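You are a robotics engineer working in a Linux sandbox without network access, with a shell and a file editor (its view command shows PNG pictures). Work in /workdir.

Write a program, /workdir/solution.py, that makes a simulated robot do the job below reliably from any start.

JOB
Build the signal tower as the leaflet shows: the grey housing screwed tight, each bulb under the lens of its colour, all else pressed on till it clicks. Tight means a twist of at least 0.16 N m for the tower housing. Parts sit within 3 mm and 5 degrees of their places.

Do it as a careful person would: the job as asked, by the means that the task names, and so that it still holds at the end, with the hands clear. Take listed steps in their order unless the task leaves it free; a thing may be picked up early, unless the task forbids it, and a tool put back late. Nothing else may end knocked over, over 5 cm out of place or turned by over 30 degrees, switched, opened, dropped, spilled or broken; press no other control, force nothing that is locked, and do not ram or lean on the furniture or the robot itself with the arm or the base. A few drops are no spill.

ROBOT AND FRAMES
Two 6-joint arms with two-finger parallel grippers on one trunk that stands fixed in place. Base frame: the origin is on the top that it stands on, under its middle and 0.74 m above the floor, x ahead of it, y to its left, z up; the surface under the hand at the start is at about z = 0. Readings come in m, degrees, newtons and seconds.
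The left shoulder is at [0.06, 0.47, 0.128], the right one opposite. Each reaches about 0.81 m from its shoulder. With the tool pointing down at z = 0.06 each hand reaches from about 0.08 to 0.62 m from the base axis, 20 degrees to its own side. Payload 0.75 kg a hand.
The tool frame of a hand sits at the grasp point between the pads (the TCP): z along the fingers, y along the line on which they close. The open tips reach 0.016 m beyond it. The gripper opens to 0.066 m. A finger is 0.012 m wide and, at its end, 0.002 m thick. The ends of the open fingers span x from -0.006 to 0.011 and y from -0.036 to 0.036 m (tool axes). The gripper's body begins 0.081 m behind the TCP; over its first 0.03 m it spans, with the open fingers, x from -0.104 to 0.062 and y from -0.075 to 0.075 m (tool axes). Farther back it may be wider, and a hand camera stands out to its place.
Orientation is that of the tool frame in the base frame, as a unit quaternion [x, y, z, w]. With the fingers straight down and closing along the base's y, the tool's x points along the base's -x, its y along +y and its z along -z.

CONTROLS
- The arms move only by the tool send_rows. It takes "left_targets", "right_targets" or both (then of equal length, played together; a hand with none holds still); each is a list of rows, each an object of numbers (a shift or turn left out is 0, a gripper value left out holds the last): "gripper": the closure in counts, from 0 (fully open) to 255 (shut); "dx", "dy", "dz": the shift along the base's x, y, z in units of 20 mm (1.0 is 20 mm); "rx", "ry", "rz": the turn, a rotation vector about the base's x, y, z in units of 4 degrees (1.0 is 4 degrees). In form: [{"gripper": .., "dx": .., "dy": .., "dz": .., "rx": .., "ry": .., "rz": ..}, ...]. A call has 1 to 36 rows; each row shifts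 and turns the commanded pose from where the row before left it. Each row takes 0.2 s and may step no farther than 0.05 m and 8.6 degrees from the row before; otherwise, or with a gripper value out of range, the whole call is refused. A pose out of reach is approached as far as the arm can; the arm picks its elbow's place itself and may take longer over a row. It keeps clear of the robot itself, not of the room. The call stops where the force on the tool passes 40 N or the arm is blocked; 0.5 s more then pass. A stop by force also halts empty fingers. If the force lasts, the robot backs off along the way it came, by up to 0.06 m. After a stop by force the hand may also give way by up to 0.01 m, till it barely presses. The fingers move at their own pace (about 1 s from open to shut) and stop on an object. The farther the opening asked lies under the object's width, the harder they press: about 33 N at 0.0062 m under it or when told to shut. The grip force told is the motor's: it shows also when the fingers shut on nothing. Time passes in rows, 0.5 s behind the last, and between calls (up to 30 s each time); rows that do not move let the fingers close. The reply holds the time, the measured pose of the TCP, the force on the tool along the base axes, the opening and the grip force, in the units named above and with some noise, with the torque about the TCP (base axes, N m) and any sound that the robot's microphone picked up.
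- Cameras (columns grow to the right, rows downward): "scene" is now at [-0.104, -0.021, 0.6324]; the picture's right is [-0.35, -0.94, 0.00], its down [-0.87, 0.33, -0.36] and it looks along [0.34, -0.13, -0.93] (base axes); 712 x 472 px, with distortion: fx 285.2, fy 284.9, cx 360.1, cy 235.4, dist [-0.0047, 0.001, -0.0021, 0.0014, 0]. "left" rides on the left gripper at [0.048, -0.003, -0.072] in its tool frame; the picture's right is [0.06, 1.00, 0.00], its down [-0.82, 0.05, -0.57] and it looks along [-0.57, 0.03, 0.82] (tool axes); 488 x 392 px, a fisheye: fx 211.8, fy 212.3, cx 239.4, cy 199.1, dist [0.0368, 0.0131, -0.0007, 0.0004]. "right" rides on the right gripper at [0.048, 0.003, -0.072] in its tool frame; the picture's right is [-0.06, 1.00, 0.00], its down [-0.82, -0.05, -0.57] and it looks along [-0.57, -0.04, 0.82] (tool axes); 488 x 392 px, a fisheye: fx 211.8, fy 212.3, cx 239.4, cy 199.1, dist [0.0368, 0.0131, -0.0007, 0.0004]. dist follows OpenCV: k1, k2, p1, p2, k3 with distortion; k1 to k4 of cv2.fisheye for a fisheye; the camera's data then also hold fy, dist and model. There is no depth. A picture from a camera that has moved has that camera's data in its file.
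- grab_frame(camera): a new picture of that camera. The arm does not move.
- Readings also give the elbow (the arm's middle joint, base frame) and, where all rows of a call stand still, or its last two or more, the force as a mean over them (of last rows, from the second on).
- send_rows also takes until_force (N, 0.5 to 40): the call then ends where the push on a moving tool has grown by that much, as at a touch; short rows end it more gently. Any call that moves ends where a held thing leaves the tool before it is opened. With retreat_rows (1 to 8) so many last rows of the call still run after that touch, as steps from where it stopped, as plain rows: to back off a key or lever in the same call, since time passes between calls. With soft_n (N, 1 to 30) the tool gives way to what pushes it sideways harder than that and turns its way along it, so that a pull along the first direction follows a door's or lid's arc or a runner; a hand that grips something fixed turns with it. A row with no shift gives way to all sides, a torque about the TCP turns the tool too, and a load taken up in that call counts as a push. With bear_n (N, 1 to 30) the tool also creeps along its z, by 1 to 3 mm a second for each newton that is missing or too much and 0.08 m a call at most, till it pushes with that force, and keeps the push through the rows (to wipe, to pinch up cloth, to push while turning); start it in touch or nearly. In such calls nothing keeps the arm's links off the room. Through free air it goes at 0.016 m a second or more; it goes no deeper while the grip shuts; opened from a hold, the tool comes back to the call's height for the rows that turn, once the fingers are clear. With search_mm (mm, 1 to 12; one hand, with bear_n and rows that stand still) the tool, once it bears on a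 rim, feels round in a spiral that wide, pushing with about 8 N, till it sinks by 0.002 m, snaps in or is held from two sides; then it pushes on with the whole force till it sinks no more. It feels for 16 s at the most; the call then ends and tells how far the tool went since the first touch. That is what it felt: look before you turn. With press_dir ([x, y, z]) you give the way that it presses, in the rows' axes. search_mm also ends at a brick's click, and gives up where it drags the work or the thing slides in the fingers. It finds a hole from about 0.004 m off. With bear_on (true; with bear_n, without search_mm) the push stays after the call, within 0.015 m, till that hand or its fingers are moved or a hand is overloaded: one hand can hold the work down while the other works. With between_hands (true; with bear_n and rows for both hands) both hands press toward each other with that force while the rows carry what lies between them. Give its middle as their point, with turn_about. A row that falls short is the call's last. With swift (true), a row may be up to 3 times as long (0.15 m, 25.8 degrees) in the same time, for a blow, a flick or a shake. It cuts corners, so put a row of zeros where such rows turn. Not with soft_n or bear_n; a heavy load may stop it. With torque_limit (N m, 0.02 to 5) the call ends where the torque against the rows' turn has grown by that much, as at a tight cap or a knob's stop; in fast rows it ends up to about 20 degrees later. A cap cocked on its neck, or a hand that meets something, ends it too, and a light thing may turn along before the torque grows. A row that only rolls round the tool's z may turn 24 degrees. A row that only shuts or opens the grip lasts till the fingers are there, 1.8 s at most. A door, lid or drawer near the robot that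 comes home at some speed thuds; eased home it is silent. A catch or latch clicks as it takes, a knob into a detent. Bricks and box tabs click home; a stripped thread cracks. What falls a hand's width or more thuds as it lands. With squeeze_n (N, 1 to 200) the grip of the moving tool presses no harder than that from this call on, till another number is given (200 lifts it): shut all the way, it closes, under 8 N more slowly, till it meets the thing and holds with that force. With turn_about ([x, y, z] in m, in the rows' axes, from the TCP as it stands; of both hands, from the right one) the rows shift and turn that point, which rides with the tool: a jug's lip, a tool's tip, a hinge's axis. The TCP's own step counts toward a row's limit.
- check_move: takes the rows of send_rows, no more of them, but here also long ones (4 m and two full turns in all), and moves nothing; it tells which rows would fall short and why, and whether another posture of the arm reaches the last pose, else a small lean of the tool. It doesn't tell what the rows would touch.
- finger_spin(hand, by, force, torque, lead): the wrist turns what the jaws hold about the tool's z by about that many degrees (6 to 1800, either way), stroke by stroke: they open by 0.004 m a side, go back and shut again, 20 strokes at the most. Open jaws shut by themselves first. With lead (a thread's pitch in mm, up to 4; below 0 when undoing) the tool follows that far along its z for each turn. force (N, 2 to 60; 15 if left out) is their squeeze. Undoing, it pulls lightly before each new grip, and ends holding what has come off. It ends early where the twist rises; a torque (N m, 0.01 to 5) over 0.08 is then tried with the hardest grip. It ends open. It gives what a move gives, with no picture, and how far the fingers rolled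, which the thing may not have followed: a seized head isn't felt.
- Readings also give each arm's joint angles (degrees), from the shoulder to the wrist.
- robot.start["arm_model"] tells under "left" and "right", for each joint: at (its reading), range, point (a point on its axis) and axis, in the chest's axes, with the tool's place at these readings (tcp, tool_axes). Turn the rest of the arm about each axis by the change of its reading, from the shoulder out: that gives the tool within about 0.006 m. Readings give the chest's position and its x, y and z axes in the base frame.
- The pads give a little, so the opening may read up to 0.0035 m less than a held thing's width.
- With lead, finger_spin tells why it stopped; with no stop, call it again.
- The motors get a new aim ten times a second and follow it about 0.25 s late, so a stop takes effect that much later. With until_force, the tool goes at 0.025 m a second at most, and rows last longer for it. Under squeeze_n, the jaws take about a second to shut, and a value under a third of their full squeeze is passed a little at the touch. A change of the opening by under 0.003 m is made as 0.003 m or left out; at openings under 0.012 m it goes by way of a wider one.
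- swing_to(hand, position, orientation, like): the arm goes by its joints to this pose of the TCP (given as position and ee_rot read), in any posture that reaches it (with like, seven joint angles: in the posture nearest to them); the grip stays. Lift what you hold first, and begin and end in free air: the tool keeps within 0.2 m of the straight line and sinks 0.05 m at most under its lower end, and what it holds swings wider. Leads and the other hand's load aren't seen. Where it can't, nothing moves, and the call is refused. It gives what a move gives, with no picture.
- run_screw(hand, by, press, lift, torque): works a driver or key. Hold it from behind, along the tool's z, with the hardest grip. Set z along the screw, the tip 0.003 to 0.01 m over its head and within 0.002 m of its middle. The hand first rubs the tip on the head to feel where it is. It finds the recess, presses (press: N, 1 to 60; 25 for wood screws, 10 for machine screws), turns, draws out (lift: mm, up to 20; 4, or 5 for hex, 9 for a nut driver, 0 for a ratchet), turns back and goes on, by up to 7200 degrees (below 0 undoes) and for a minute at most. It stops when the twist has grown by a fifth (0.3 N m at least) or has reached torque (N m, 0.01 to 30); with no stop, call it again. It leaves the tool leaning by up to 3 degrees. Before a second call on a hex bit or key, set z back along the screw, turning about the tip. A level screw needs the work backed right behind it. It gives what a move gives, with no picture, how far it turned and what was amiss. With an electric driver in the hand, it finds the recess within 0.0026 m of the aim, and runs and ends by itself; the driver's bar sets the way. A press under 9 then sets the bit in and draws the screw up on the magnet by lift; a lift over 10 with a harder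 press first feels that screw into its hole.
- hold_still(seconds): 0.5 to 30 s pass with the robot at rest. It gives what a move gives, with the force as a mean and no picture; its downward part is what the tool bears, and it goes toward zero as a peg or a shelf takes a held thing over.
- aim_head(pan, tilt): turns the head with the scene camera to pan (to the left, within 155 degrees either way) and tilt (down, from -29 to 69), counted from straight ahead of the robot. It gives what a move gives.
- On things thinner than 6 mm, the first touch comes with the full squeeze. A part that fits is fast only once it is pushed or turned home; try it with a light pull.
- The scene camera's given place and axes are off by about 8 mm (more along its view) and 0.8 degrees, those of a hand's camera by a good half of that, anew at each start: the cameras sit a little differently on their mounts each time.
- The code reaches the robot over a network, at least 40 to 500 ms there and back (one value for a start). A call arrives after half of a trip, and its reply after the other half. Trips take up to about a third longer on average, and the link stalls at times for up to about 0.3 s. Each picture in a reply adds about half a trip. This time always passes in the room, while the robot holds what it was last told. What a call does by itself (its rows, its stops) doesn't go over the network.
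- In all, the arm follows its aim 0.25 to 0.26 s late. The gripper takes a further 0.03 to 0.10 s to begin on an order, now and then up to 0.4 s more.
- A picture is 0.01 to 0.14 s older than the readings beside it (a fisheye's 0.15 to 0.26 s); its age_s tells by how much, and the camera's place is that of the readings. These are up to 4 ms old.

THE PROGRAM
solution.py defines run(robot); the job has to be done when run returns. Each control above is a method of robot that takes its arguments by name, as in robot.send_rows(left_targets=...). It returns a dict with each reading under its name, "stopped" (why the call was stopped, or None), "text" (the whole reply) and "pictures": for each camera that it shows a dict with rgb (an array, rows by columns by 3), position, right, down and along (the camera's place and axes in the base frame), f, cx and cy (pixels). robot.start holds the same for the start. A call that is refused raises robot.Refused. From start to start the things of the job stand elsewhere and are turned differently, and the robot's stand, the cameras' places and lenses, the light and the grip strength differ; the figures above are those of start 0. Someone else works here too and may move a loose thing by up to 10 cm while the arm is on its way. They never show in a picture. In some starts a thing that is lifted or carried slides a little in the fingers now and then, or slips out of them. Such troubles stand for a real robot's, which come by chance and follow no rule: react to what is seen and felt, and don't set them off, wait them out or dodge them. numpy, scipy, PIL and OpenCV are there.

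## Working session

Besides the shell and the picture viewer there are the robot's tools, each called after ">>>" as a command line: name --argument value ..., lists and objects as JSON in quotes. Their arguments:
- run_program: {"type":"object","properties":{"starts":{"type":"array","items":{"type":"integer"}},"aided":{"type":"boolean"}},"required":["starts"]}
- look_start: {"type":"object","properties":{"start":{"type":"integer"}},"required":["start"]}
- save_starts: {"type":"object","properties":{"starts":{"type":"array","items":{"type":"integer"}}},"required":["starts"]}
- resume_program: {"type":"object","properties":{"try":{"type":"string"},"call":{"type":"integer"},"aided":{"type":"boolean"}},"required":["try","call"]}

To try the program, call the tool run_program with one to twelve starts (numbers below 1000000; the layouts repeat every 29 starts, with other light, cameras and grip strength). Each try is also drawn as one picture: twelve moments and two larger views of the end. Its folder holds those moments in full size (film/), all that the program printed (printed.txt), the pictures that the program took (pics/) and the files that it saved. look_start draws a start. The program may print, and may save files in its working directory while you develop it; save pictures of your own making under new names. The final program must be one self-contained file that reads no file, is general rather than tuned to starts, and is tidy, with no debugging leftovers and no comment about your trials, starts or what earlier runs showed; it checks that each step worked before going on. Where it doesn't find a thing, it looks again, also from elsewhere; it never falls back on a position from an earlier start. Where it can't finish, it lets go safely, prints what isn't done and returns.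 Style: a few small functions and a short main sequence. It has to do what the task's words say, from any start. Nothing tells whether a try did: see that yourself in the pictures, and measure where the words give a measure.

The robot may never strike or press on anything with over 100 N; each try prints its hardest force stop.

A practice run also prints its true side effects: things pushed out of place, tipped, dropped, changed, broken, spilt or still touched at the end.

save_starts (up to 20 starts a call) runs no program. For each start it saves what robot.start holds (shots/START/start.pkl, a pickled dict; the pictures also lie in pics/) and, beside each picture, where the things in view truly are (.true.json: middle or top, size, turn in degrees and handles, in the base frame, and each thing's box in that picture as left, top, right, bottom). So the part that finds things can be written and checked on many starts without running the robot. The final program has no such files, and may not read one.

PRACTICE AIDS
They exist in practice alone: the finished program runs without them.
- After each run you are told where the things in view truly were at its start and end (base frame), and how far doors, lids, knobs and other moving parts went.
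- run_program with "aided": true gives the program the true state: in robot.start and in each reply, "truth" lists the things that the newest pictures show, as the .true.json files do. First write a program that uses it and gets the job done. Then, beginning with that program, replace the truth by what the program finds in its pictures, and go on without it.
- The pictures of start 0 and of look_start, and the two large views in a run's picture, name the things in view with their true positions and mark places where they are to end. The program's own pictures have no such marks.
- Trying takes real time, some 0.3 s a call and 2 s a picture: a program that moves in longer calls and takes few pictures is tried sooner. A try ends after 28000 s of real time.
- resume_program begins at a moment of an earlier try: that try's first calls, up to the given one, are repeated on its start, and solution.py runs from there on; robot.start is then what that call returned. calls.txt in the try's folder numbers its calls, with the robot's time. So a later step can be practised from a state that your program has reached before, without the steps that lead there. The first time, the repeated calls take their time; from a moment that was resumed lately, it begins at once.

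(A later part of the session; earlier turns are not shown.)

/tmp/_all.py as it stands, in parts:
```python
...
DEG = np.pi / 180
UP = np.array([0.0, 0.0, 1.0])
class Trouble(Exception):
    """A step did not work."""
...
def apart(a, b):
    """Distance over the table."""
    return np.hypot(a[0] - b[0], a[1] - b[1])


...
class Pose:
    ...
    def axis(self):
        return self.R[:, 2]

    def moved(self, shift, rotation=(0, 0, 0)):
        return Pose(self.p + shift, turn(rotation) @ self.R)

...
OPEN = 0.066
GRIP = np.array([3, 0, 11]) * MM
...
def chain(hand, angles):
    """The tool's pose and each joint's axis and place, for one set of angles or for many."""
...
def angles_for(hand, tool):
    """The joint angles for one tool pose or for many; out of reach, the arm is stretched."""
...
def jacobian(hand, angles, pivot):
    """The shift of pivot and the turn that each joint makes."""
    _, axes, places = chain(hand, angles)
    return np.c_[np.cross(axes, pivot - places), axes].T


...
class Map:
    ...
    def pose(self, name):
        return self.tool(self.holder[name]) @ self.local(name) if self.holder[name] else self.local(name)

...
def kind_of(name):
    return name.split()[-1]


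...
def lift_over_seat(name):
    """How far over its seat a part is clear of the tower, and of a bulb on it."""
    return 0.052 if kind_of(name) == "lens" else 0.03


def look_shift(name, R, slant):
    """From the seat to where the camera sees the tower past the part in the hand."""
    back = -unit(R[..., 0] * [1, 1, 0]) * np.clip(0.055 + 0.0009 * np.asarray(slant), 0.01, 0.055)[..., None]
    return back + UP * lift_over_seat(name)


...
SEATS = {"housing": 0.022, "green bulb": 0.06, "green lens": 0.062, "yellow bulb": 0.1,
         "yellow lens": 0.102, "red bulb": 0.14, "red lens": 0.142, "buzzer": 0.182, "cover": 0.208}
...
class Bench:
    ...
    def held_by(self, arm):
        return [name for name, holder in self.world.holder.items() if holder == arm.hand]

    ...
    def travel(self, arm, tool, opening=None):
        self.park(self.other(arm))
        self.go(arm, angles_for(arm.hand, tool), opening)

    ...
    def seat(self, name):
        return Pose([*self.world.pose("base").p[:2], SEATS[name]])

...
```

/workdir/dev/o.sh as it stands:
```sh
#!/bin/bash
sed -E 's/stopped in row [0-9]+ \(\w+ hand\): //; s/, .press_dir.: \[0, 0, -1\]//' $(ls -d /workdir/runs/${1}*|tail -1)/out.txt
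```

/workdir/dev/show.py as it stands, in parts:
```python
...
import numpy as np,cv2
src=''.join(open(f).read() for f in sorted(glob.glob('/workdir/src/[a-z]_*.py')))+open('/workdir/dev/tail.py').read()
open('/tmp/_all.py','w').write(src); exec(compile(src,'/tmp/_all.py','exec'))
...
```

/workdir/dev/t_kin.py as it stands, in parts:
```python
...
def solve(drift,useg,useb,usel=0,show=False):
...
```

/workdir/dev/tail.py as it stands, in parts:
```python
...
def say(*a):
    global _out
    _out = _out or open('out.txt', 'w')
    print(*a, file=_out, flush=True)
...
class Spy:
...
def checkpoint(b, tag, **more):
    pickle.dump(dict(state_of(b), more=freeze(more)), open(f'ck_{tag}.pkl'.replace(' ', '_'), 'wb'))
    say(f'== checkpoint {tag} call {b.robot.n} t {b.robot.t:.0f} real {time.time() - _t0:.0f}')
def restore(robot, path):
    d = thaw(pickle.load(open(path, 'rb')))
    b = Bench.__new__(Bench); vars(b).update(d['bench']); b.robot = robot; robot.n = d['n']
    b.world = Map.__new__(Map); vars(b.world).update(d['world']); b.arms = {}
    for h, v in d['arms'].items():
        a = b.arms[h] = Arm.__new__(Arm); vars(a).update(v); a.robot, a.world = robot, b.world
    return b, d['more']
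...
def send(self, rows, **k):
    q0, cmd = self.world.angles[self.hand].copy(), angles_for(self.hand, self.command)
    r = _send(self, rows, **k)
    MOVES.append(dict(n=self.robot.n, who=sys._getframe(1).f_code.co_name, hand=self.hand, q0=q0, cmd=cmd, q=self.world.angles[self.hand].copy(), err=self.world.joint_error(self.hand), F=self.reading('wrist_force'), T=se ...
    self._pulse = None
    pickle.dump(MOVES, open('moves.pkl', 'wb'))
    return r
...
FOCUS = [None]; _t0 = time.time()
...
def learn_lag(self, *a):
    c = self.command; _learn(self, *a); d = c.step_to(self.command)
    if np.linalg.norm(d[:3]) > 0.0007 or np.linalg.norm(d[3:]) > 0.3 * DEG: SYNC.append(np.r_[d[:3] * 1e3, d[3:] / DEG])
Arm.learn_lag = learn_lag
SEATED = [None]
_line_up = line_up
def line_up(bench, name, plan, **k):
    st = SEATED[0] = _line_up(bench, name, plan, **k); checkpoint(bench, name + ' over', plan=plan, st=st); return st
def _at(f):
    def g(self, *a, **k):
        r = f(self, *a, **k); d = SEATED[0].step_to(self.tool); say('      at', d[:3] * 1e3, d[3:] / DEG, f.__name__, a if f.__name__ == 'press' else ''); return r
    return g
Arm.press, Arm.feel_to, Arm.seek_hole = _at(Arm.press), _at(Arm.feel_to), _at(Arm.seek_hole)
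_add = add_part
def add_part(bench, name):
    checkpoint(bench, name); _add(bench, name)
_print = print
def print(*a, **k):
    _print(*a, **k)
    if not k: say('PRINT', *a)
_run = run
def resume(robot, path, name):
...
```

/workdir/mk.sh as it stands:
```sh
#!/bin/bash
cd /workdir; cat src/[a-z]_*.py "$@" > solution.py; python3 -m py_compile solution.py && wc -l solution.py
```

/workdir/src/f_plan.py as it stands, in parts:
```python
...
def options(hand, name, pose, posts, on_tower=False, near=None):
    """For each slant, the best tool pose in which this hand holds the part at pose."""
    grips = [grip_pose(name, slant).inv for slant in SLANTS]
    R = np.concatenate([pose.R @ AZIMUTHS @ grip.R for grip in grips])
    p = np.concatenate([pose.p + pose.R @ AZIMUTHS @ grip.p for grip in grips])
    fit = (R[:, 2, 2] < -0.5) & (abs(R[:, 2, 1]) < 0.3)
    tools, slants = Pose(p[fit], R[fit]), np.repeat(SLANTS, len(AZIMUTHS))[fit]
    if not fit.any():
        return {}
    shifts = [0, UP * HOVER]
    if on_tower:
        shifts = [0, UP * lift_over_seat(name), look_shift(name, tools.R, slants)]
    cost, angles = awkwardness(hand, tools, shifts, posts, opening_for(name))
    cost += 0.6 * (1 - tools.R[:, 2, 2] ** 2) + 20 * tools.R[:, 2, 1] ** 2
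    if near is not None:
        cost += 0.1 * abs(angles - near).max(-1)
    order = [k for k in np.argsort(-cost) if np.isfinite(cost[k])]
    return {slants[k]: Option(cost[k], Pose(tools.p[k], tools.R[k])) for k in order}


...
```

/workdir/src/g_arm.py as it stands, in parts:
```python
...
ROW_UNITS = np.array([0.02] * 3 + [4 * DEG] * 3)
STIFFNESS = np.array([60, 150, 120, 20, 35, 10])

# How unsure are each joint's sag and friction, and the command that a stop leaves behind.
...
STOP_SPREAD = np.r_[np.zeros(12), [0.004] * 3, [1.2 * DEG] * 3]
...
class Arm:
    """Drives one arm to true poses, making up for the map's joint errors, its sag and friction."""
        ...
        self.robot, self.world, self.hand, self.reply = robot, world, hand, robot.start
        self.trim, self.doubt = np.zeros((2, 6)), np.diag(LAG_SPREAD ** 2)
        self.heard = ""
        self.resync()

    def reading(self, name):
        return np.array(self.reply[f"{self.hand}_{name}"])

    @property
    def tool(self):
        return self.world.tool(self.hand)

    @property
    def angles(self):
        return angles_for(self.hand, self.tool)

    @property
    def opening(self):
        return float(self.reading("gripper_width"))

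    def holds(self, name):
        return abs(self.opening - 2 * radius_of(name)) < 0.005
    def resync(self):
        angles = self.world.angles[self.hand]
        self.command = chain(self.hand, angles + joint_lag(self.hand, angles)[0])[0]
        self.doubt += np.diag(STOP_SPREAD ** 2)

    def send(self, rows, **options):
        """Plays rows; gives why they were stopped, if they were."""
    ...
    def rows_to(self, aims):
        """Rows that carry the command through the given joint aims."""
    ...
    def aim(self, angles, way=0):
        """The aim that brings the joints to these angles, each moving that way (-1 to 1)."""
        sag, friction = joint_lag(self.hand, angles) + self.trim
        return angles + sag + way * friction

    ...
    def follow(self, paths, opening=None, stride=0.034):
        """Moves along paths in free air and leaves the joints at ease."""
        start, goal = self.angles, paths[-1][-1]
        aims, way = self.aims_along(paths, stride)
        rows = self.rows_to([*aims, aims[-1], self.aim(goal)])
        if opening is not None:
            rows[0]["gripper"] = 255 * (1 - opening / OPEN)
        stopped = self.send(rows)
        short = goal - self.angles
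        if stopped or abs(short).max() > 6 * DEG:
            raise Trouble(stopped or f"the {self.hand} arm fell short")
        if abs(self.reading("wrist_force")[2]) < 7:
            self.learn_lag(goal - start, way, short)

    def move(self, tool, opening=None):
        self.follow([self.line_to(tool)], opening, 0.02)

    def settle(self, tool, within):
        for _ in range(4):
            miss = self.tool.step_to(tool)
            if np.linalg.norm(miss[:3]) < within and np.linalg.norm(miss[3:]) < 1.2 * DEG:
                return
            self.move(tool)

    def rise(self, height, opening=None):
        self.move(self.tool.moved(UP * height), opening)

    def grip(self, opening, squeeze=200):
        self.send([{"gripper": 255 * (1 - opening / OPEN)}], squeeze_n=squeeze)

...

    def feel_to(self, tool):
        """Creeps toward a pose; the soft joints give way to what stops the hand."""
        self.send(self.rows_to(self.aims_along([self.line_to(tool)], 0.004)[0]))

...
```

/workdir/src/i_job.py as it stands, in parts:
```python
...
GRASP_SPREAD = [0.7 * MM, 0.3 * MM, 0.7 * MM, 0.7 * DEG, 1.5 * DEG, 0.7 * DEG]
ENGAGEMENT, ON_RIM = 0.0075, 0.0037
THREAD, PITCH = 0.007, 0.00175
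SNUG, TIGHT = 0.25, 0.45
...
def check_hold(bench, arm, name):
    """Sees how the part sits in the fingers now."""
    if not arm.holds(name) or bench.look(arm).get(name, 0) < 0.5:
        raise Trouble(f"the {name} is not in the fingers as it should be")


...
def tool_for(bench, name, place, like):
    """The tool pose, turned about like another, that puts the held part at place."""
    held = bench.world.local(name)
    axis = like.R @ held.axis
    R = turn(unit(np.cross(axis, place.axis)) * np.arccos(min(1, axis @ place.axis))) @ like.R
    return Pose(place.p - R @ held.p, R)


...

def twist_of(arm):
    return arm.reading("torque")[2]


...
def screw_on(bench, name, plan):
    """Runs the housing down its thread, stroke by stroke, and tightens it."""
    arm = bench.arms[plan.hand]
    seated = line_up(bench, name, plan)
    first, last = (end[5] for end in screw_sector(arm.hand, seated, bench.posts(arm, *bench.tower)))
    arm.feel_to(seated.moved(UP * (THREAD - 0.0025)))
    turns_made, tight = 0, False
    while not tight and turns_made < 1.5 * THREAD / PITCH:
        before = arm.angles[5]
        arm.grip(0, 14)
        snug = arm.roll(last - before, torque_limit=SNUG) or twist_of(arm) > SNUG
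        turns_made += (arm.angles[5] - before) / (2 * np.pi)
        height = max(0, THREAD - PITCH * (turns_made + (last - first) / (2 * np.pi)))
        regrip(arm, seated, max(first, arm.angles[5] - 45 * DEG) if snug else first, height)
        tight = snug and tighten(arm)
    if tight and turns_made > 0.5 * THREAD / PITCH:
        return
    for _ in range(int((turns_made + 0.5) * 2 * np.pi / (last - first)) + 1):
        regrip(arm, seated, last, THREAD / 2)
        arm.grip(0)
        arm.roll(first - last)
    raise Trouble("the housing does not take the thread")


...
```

View /workdir/v/p.png

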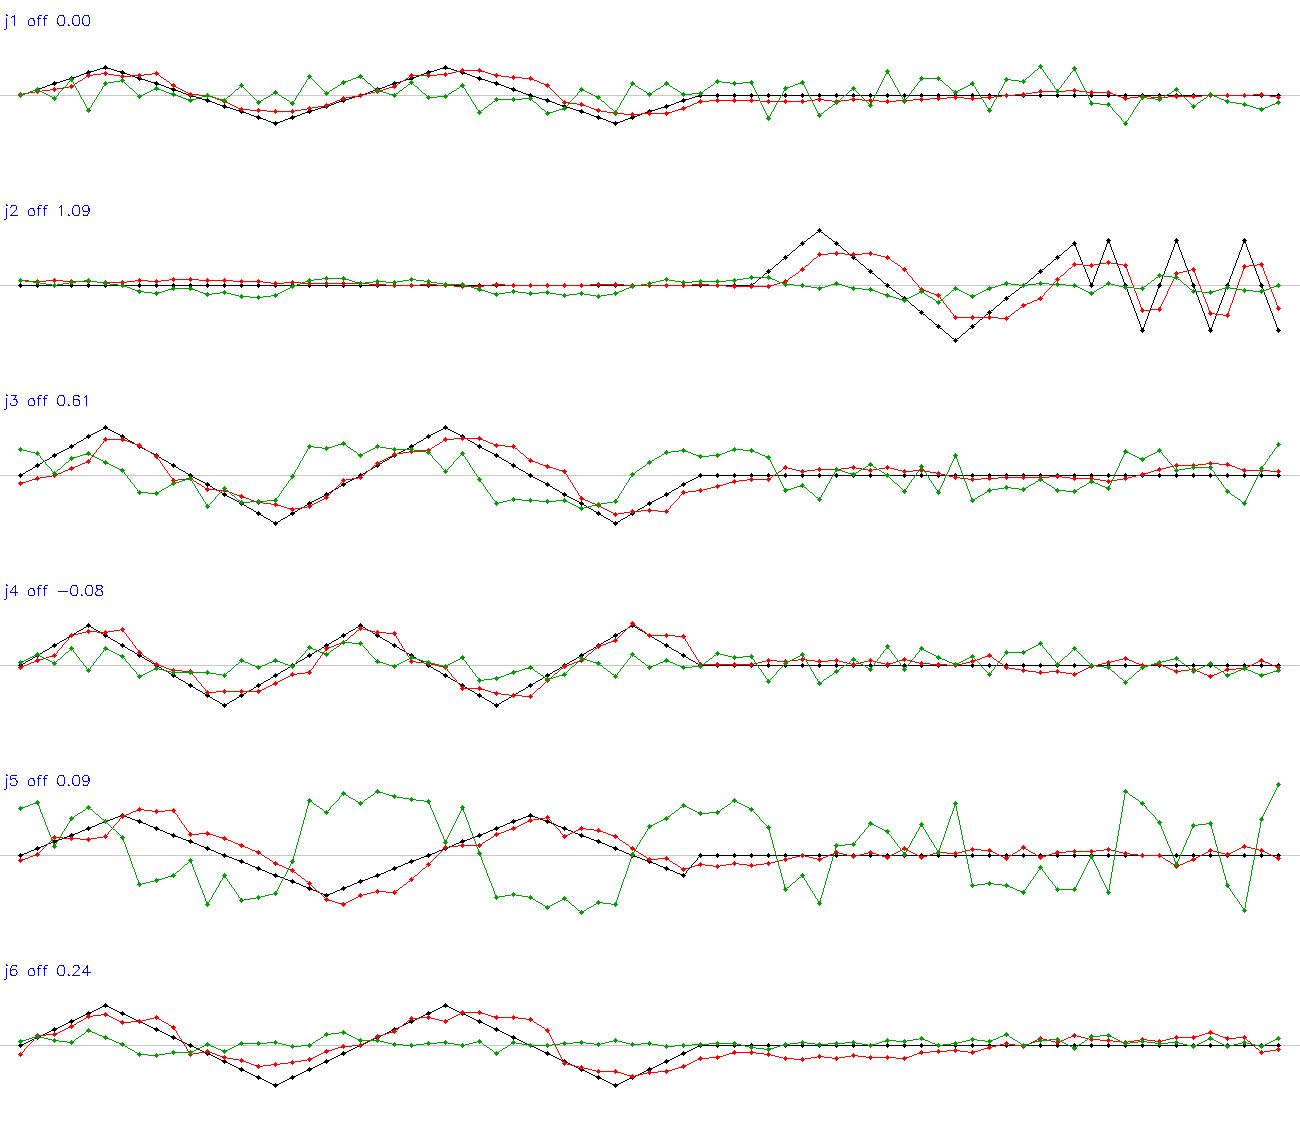

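```bash
cd /workdir && python3 - <<'E'
import re
s=open('src/g_arm.py').read()
s=s.replace("""STIFFNESS = np.array([60, 150, 120, 20, 35, 10])
""","""STIFFNESS = np.array([140, 265, 240, 55, 80, 15])
SCATTER = np.array([0.08, 0.16, 0.27, 0.24, 0.18, 0.3]) * DEG
SHOULDER = np.eye(6)[1]
""")
s=s.replace("""    @property
    def opening(self):""","""    @property
    def aims(self):
        return angles_for(self.hand, self.command) + self.angles - self.world.angles[self.hand]

    @property
    def opening(self):""")
s=s.replace("""        self.doubt += np.diag(STOP_SPREAD ** 2)
""","""        self.doubt += np.diag(STOP_SPREAD ** 2)
        self.bearing = 0
""")
i=s.index("    def feel_to(")
s=s[:i]+'''    def levers(self, angles):
        """How far each joint lowers the grip."""
        return -jacobian(self.hand, angles, chain(self.hand, angles)[0] @ GRIP)[2]

    def swung_up(self, tool, height):
        """The pose from which the shoulder alone lowers the hand to tool."""
        angles = angles_for(self.hand, tool)
        return chain(self.hand, angles - SHOULDER * height / self.levers(angles)[1])[0]

    def nudge(self, point, target):
        """Turns a joint or two so that the shoulder will lower point onto target, if that helps.

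        Every joint that turns ends a little off, so the fewer turn the better."""
        moves = jacobian(self.hand, self.angles, point)[:3]
        lowered = np.eye(3) - np.outer(moves[:, 1], UP) / moves[2, 1]
        miss, moves = lowered @ (target - point), lowered @ moves
        best = miss @ miss, np.zeros(6)
        for joints in itertools.combinations_with_replacement((0, 2, 3, 4), 2):
            used = moves * np.isin(range(6), joints)
            change = np.linalg.solve(used.T @ used + 0.03 ** 2 * np.eye(6), used.T @ miss)
            left = miss @ (miss - used @ change) + 0.5 * np.sum((used * SCATTER) ** 2)
            best = min(best, (left, change), key=lambda trial: trial[0])
        way, goal = np.sign(best[1]), self.angles + best[1]
        if way.any():
            pulse, ease = (np.where(way, self.aim(goal, push), self.aims) for push in (way, 0))
            self.send(self.rows_to([pulse, pulse, ease]))
            self.learn_lag(best[1], way, goal - self.angles)
        return way.any()

    def press(self, force, depth=0.0):
        """The shoulder lowers the hand by depth and bears down; the other joints only brace."""
        levers = self.levers(self.angles)
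        goal = self.aims + (force - self.bearing) * levers / STIFFNESS
        goal[1] = (self.aim(self.angles, np.sign(force + depth)) + force * levers / STIFFNESS)[1] + depth / levers[1]
        self.bearing = force
        return self.send(self.rows_to(np.linspace(self.aims, goal, 5 if depth else 3)[1:]))
'''
open('src/g_arm.py','w').write(s)

s=open('src/i_job.py').read()
s=s.replace("ENGAGEMENT, ON_RIM = 0.0075, 0.0037\n","""# How far over its seat a part meets the rim of what it goes into.
RIMS = {"housing": 0.008, "bulb": 0.0065, "lens": 0.0045, "buzzer": 0.0045, "cover": 0.004}
""")
i,j=s.index("def line_up("),s.index("def twist_of(")
s=s[:i]+'''def line_up(bench, name, plan, from_afar=True, offset=0):
    """Lowers the held part into its seat; gives the tool's pose with the part right home."""
    def over_seat(shift):
        return tool_for(bench, name, bench.seat(name), plan.leave).moved(shift)

    arm, rim = bench.arms[plan.hand], UP * RIMS[kind_of(name)] + offset
    if from_afar:
        aside = look_shift(name, plan.leave.R, plan.slant)
        bench.travel(arm, over_seat(aside + UP * 0.03))
        arm.move(over_seat(aside))
        check_hold(bench, arm, name)
        arm.move(over_seat(UP * lift_over_seat(name)))
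    arm.settle(arm.swung_up(over_seat(rim), 0.007), 0.003)
    check_hold(bench, arm, name)
    arm.settle(arm.swung_up(over_seat(rim), 0.007), 0.003)
    for _ in range(7):
        if not arm.nudge(bench.world.pose(name).p, bench.seat(name).p + rim):
            break
    arm.heard = ""
    arm.press(0, bench.world.pose(name).p[2] - SEATS[name] - (THREAD - 0.0025) * (name == "housing"))
    return over_seat(0)


def press_home(bench, name, plan):
    """Presses the held part on till it snaps in."""
    arm = bench.arms[plan.hand]
    for attempt in range(3):
        line_up(bench, name, plan, from_afar=attempt == 0)
        for force in (8, 14, 20, 26, 32):
            if "snap" in arm.heard or arm.press(force):
                break
        arm.press(0)
        if "snap" in arm.heard:
            return
        arm.rise(0.012)
    raise Trouble(f"the {name} does not snap in")


'''+s[j:]
s=s.replace("    arm.feel_to(seated.moved(UP * (THREAD - 0.0025)))\n","")
open('src/i_job.py','w').write(s)

s=open('dev/tail.py').read()
i,j=s.index("SEATED = [None]"),s.index("_add = add_part")
s=s[:i]+'''SEATED = [None]
_line_up = line_up
def line_up(bench, name, plan, **k):
    SEATED[0] = bench, name, plan; return _line_up(bench, name, plan, **k)
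def where(arm):
    b, name, plan = SEATED[0]
    if name not in b.held_by(arm): return ''
    p = b.world.pose(name); return f'{(p.p - b.seat(name).p) * 1e3} tilt {p.axis[:2] / DEG}'
_press, _nudge = Arm.press, Arm.nudge
def press(self, force, depth=0.0):
    if depth > 0: checkpoint(SEATED[0][0], SEATED[0][1] + ' over', plan=SEATED[0][2])
    q = self.angles; r = _press(self, force, depth); say('      at', where(self), 'press', force, 'dq', np.round((self.angles - q) / DEG * 100).astype(int)); return r
def nudge(self, point, target):
    q = self.angles; m = jacobian(self.hand, q, point)[:3, 1]; e = target - point; e = e - m * e[2] / m[2]
    r = _nudge(self, point, target); say('      nudge miss was', -e[:2] * 1e3, 'dq', np.round((self.angles - q) / DEG * 100).astype(int) if r else 'none'); return r
Arm.press, Arm.nudge = press, nudge
'''+s[j:]
open('dev/tail.py','w').write(s)
E
cat > dev/x5.py <<'E'
def feet(b, tag=''):
    b.robot.grab_frame(camera='scene'); T = b.robot.truth; base = b.world.pose('base').p
    say('   FEET', tag, ' '.join(f"{n.replace('tower ', '')}:{t['foot_top_z'][0] * 1e3:.0f}/{t.get('tilt')}" for n, t in T.items() if apart(t['centre'], base) < 0.02 and 'bulb' not in n))
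def run(robot):
    b, more = restore(Spy(robot), '/workdir/runs/016_start4/ck_cover_over.pkl'); plan = more['plan']
    arm = b.arms[plan.hand]; arm.bearing = 0; FOCUS[0] = 'cover'
    line_up(b, 'cover', plan, from_afar=False); feet(b, 'down')
    for f in (6, 12, 18, 24, 30, 0):
        arm.press(f); feet(b, f)
    arm.press(0, -0.004); feet(b, 'lift')
    arm.press(0, 0.003); feet(b, 'down')
    for f in (6, 12, 18, 24, 0):
        arm.press(f); feet(b, f)
    arm.grip(OPEN); feet(b, 'open')
E
./mk.sh dev/tail.py dev/x5.py
```

```text
1816 solution.py
```

>>> resume_program --try "016_start4" --call 307 --aided true

```text
start 4: the program ran to its end; ended at 526 s after 33 calls; force stops 0; side effects: none; picture: runs/021_start4/film.png
truly, at the start (base frame, m): tower housing middle [0.405, 0.101, 0.023], turned -154.0 degrees; green bulb middle [0.109, 0.046, 0.008], turned -139.0 degrees; green lens middle [0.368, 0.018, 0.023], turned -99.0 degrees; yellow bulb middle [0.086, 0.177, 0.008], turned -127.0 degrees; yellow lens middle [0.329, 0.247, 0.023], turned -51.0 degrees; red bulb middle [0.136, 0.027, 0.008], turned 17.0 degrees; red lens middle [0.254, 0.137, 0.023], turned 59.0 degrees; tower buzzer middle [0.146, 0.274, 0.016], turned -166.0 degrees; tower cover middle [0.201, -0.238, 0.009], turned 51.0 degrees; signal tower leaflet middle [0.592, 0.074, 0.133], turned -94.0 degrees; bulb block middle [0.24, 0.265, 0.008], turned -90.0 degrees
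truly, at the end (base frame, m): tower housing middle [0.22, 0.05, 0.045], turned 1.0 degrees; green lens middle [0.227, 0.065, 0.087], turned -95.0 degrees; yellow lens middle [0.236, 0.081, 0.122], turned -92.0 degrees; red lens middle [0.244, 0.097, 0.158], turned -150.0 degrees; tower buzzer middle [0.251, 0.111, 0.187], turned -86.0 degrees; tower cover middle [0.255, 0.118, 0.204], turned -144.0 degrees; bulb block middle [0.24, 0.265, 0.008], turned -90.0 degrees; signal tower leaflet middle [0.592, 0.074, 0.133], turned -94.0 degrees
```

```bash
cd /workdir; dev/o.sh 021 | cut -c1-220
```

```text
  #308 t505 r 4r follow<move  F [ 3.2 12.7  5.4] Tz -0.04 w 48.6 
      miss [ 0.5  0.1 -3.9] dq [  0   8  59 -13 -40   6] q [  76   30   46   -7   91 -150] sync 
  #309 t507 r 4r follow<move  F [2.2 7.3 1.1] Tz 0.01 w 48.6 
      miss [-0.4  0.  -2.5] dq [  1 -22  85   9 -62   0] q [  76   30   46   -7   91 -150] sync 
  #310 LOOK right 0.3s cov:0.74[ 2.7  2.1 -1.4]tilt 0.9/1.0 buz:0.97[ 2.6  1.5 -0.3]tilt 0.5/0.0 bas:0.96 | held cov [ 2.8  0.  11.5] sl 14.7 y -0.1 slip 0.70 0.0
      nudge miss was [-0.4 -0.1] dq none
== checkpoint cover over call 310 t 507 real 12
  #311 t508 r 4r press<line_up  F [-2.  -9.7 -3.8] Tz 0.00 w 48.6 
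      at [-0.8 -1.   4.4] tilt [ 0.1 -0.2] press 0 dq [ 5 47 -8 -8 30 -7]
   FEET down housing:22/0 green lens:62/0 yellow lens:102/0 red lens:142/0 buzzer:182/0 cover:213/1
  #313 t510 r 2r press<run  F [2.1 4.9 7.7] Tz -0.01 w 48.6 
      at [-0.7 -1.   4. ] tilt [ 0.  -0.1] press 6 dq [ 2  8 -7 -9  8 11]
   FEET 6 housing:22/0 green lens:62/0 yellow lens:102/0 red lens:142/0 buzzer:182/0 cover:213/0
  #315 t511 r 2r press<run  F [-0.5 -3.1 10.1] Tz 0.03 w 48.6 
      at [-1.  -1.6  0.4] tilt [0.2 0.4] press 12 dq [-1 16 35  7 -1  9]
   FEET 12 housing:22/0 green lens:62/1 yellow lens:102/1 red lens:142/1 buzzer:182/1 cover:209/2
  #317 t512 r 2r press<run  F [-1.6 -4.  13.3] Tz 0.10 w 48.6 
      at [-1.1 -2.   0.4] tilt [0.2 0.4] press 18 dq [  0 -13  22   0  -9   1]
   FEET 18 housing:22/0 green lens:62/1 yellow lens:102/1 red lens:142/1 buzzer:182/1 cover:209/2
  #319 t513 r 2r press<run  F [ 2.2  3.7 19.8] Tz 0.03 w 48.6  heard: snap
      at [-1.4 -1.8 -0.4] tilt [0.3 0.4] press 24 dq [ -1   6   3  11  -3 -10]
   FEET 24 housing:22/0 green lens:62/1 yellow lens:102/1 red lens:142/1 buzzer:182/1 cover:208/1
  #321 t514 r 2r press<run  F [ 4.1 13.6 35.9] Tz 0.07 w 48.6 
      at [-1.4 -2.  -0.4] tilt [0.3 0.5] press 30 dq [  3   7 -13  -9  15  11]
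   FEET 30 housing:22/0 green lens:62/1 yellow lens:102/1 red lens:142/1 buzzer:182/1 cover:208/1
  #323 t515 r 2r press<run  F [-1.5 -9.  -7.4] Tz 0.02 w 48.6 
      at [-0.3 -1.1  4.5] tilt [0.1 0.1] press 0 dq [  -6   10 -104   -5   44  -18]
   FEET 0 housing:22/0 green lens:67/1 yellow lens:107/1 red lens:147/1 buzzer:187/1 cover:213/1
  #325 t517 r 4r press<run  F [ 1.3  4.5 -3.6] Tz 0.06 w 48.6 
      at [-0.2 -1.1  5.6] tilt [0. 0.] press 0 dq [  3   2 -22 -11  14   9]
   FEET lift housing:22/0 green lens:68/2 yellow lens:108/2 red lens:148/2 buzzer:188/2 cover:214/2
== checkpoint cover over call 326 t 517 real 76
  #327 t518 r 4r press<run  F [0.4 1.8 7. ] Tz -0.05 w 48.6 
      at [ 0.7 -0.1  4.6] tilt [-0.3 -0.5] press 0 dq [  -1  -42  101  -14 -116   -4]
   FEET down housing:22/0 green lens:67/1 yellow lens:107/1 red lens:147/1 buzzer:187/1 cover:213/1
  #329 t520 r 2r press<run  F [-0.1 -2.3  5.8] Tz 0.12 w 48.6 
      at [ 0.7 -0.5  4.6] tilt [-0.2 -0.3] press 6 dq [ -1   9 -18   1  25   7]
   FEET 6 housing:22/0 green lens:67/1 yellow lens:107/1 red lens:147/1 buzzer:187/1 cover:213/1
  #331 t521 r 2r press<run  F [ 1.7  6.  16.2] Tz 0.01 w 48.6 
      at [ 0.6 -0.7  4.6] tilt [-0.1 -0.3] press 12 dq [ -4   1  -6  11  11 -14]
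   FEET 12 housing:22/0 green lens:67/1 yellow lens:107/1 red lens:147/1 buzzer:187/1 cover:213/1
  #333 t522 r 2r press<run  F [ 3.8 11.4 24.5] Tz 0.04 w 48.6 
      at [ 0.3 -0.6  4.7] tilt [-0.1 -0.3] press 18 dq [ 4  1 -4 -1  3  3]
   FEET 18 housing:22/0 green lens:67/1 yellow lens:107/1 red lens:147/1 buzzer:187/2 cover:213/1
  #335 t523 r 2r press<run  F [-0.6 -5.2 19.9] Tz 0.06 w 48.6 
      at [-1.1 -3.   4.8] tilt [0.2 0.2] press 24 dq [  2 -15  13  15  59   4]
   FEET 24 housing:22/0 green lens:67/2 yellow lens:107/2 red lens:147/2 buzzer:187/2 cover:213/2
  #337 t524 r 2r press<run  F [-1.7 -7.7 -6.2] Tz -0.01 w 48.6 
      at [-1.5 -2.5  7.7] tilt [ 0.2 -0.2] press 0 dq [  1  -7 -40  10  13   8]
   FEET 0 housing:22/0 green lens:69/3 yellow lens:109/3 red lens:149/3 buzzer:189/3 cover:216/3
  #339 t526 r 1r grip<<module>  F [1.3 6.8 4.4] Tz 0.00 w 65.5  heard: pop
   FEET open housing:22/0 green lens:52/27
```

```bash
cd /workdir && python3 - <<'E'
s=open('src/g_arm.py').read()
s=s.replace("""        stopped = self.send(rows)
        short = goal - self.angles
""","""        stopped, self.bearing = self.send(rows), 0
        short = goal - self.angles
""")
open('src/g_arm.py','w').write(s)
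s=open('src/i_job.py').read()
s=s.replace("""        arm.press(0)
        if "snap" in arm.heard:""","""        arm.press(5)
        if "snap" in arm.heard:""")
open('src/i_job.py','w').write(s)
s=open('src/f_plan.py').read()
s=s.replace("""    if near is not None:
""","""    if on_tower:
        cost += np.maximum(1 - angles[:, 2] / (70 * DEG), 0) * 2
    if near is not None:
""")
open('src/f_plan.py','w').write(s)
E
./mk.sh dev/tail.py
```

```text
1804 solution.py
```

>>> run_program --starts '[12]' --aided true

```text
start 12: the program ran to its end; ended at 80 s after 39 calls; force stops 0; side effects: none; picture: runs/022_start12/film.png
truly, at the start (base frame, m): tower housing middle [0.22, -0.079, 0.023], turned 10.0 degrees; green bulb middle [0.185, 0.128, 0.008], turned -93.0 degrees; green lens middle [0.36, -0.078, 0.023], turned 33.0 degrees; yellow bulb middle [0.139, 0.338, 0.008], turned 111.0 degrees; yellow lens middle [0.341, 0.29, 0.023], turned -159.0 degrees; red bulb middle [0.267, 0.263, 0.008], turned -145.0 degrees; red lens middle [0.263, 0.15, 0.023], turned -169.0 degrees; tower buzzer middle [0.032, 0.335, 0.016], turned 45.0 degrees; tower cover middle [0.298, -0.282, 0.009], turned -90.0 degrees; signal tower leaflet middle [0.532, 0.178, 0.133], turned -94.0 degrees; bulb block middle [0.19, 0.265, 0.008], turned -90.0 degrees
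truly, at the end (base frame, m): tower housing middle [0.153, -0.026, 0.023], turned 19.0 degrees; green bulb middle [0.185, 0.128, 0.008], turned -93.0 degrees; green lens middle [0.36, -0.078, 0.023], turned 33.0 degrees; yellow bulb middle [0.139, 0.338, 0.008], turned 111.0 degrees; yellow lens middle [0.341, 0.29, 0.023], turned -159.0 degrees; red bulb middle [0.267, 0.263, 0.008], turned -145.0 degrees; red lens middle [0.263, 0.15, 0.023], turned -169.0 degrees; tower buzzer middle [0.032, 0.335, 0.016], turned 45.0 degrees; tower cover middle [0.298, -0.282, 0.009], turned -90.0 degrees; bulb block middle [0.19, 0.265, 0.008], turned -90.0 degrees; signal tower leaflet middle [0.532, 0.178, 0.133], turned -94.0 degrees
housing: the housing is not where it was; starting over
housing: no hand can get at the housing; starting over
housing: no hand can get at the housing; starting over
housing: no hand can get at the housing; starting over
housing: no hand can get at the housing; starting over
housing: no hand can get at the housing; starting over
housing: no hand can get at the housing; starting over
housing: no hand can get at the housing; starting over
housing: no hand can get at the housing; starting over
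housing: no hand can get at the housing; starting over
housing: no hand can get at the housing; starting over
housing: no hand can get at the housing; starting over
Stopped: the housing could not be fitted. Not fitted: housing, green bulb, green lens, yellow bulb, yellow lens, red bulb, red lens, buzzer, cover.
```

```bash
cd /workdir; dev/o.sh 022 | grep -E "PLAN|PRINT|nudge miss| at |heard|END|Error|force|block" | cut -c1-170
```

```text
PLAN housing at [226.3 -82.8  -0. ] right 0 cost 1.2 None 0.0s
PRINT housing: the housing is not where it was; starting over
PRINT housing: no hand can get at the housing; starting over
PRINT housing: no hand can get at the housing; starting over
PRINT housing: no hand can get at the housing; starting over
PRINT housing: no hand can get at the housing; starting over
PRINT housing: no hand can get at the housing; starting over
PRINT housing: no hand can get at the housing; starting over
PRINT housing: no hand can get at the housing; starting over
PRINT housing: no hand can get at the housing; starting over
PRINT housing: no hand can get at the housing; starting over
PRINT housing: no hand can get at the housing; starting over
PRINT housing: no hand can get at the housing; starting over
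PRINT Stopped: the housing could not be fitted. Not fitted: housing, green bulb, green lens, yellow bulb, yellow lens, red bulb, red lens, buzzer, cover.
END real 179
```

```bash
cd /workdir; dev/o.sh 022 | cut -c1-200 | sed -n '22,50p'
```

```text
  #15 LOOK right 0.2s gl:0.91 rl:0.90 hou:0.78 bas:1.00 rb:0.80 fin:0.99
  #16 t44 r 10r follow<go  F [ 0.3 -1.5 -1.2] Tz 0.06 w 66.1 
      miss [ 0.1 -0.6 -1.3] dq [ -8  -4  34 -13 -42  35] q [ 78 -10 125 -30  39  52] sync [ 0.1  0.8 -0.2  0.3  0.  -0. ]
  #17 LOOK right 0.1s gl:0.96 hou:0.97 bas:0.99 gb:0.62 fin:0.76
  #18 t47 r 9r follow<go  F [-0.5  0.9 -0.1] Tz 0.02 w 66.1 
      miss [ 0.  -1.8 -1.4] dq [  3 -11  38 -22   5  25] q [78 19 78 -1 68  3] sync 
  #19 LOOK right 0.1s gl:0.91 rl:0.96 hou:0.70 bas:0.98 gb:0.74 rb:0.90 fin:0.91
  #20 t53 r 22r follow<go  F [0.4 6.5 0.5] Tz -0.01 w 66.1 
      miss [-1.1  0.4  0.3] dq [ 19 -17  24 -15 -34   5] q [  82   28   64   -4   85 -128] sync 
  #21 LOOK right 0.1s bas:0.97 gb:0.78 hou:0.99 buz:1.00 fin:1.00
== checkpoint housing call 21 t 53 real 115
  #22 LOOK scene 0.1s rl:0.90 yl:1.00 bas:0.99 gb:0.88 hou:0.99 buz:0.80 yb:1.00 rb:0.97
PLAN housing at [226.3 -82.8  -0. ] right 0 cost 1.2 None 0.0s
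  #23 t59 r 22r follow<go  F [-1.5 -5.  -2.7] Tz -0.02 w 66.1 
      miss [-0.1 -0.1  1.4] dq [ -8 -24   7  20  -4 -42] q [67 15 92  0 73 -8] sync 
  #24 LOOK right 0.2s gl:0.94 rl:0.85 hou:0.87[ 6.3 -3.9 -0.5]tilt 0.0/0.0 bas:1.00 fin:0.92
  #25 t62 r 7r follow<move  F [-1.3 -4.  -2.7] Tz -0.04 w 66.1 
      miss [-0.  -1.1 -0.5] dq [  5 -16  35 -24 -25  29] q [67 18 97  0 65 -8] sync 
  #26 LOOK right 0.1s rl:0.87 bas:1.00 fin:0.78
PRINT housing: the housing is not where it was; starting over
  #27 t65 r 7r follow<move  F [-1.7 -1.7 -2.2] Tz 0.01 w 66.1 
      miss [ 0.4  0.1 -0.3] dq [ -6   9  -6   3   1 -29] q [67 14 91  0 75 -8] sync 
  #28 LOOK scene 0.3s rl:0.92 yl:1.00 bas:0.97 gb:0.95 hou:0.72[-117.2  357.    -0.5]tilt 180.0/0.0 yb:1.00 rb:0.96 cov:0.99
PRINT housing: no hand can get at the housing; starting over
  #29 LOOK scene 0.1s rl:0.92 yl:0.99 hou:0.73[-117.3  356.9   -0.5]tilt 180.0/0.0 bas:0.97 gb:0.95 yb:0.99 rb:0.96 cov:0.98
PRINT housing: no hand can get at the housing; starting over
  #30 LOOK scene 0.1s rl:0.92 yl:1.00 hou:0.73[-117.3  356.8   -0.5]tilt 180.0/0.0 bas:0.97 gb:0.95 yb:0.99 rb:0.97 cov:0.99
PRINT housing: no hand can get at the housing; starting over
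  #31 LOOK scene 0.1s rl:0.92 yl:1.00 hou:0.74[-117.4  356.8   -0.5]tilt 180.0/0.0 bas:0.97 gb:0.95 yb:0.99 rb:0.96 cov:0.99
```

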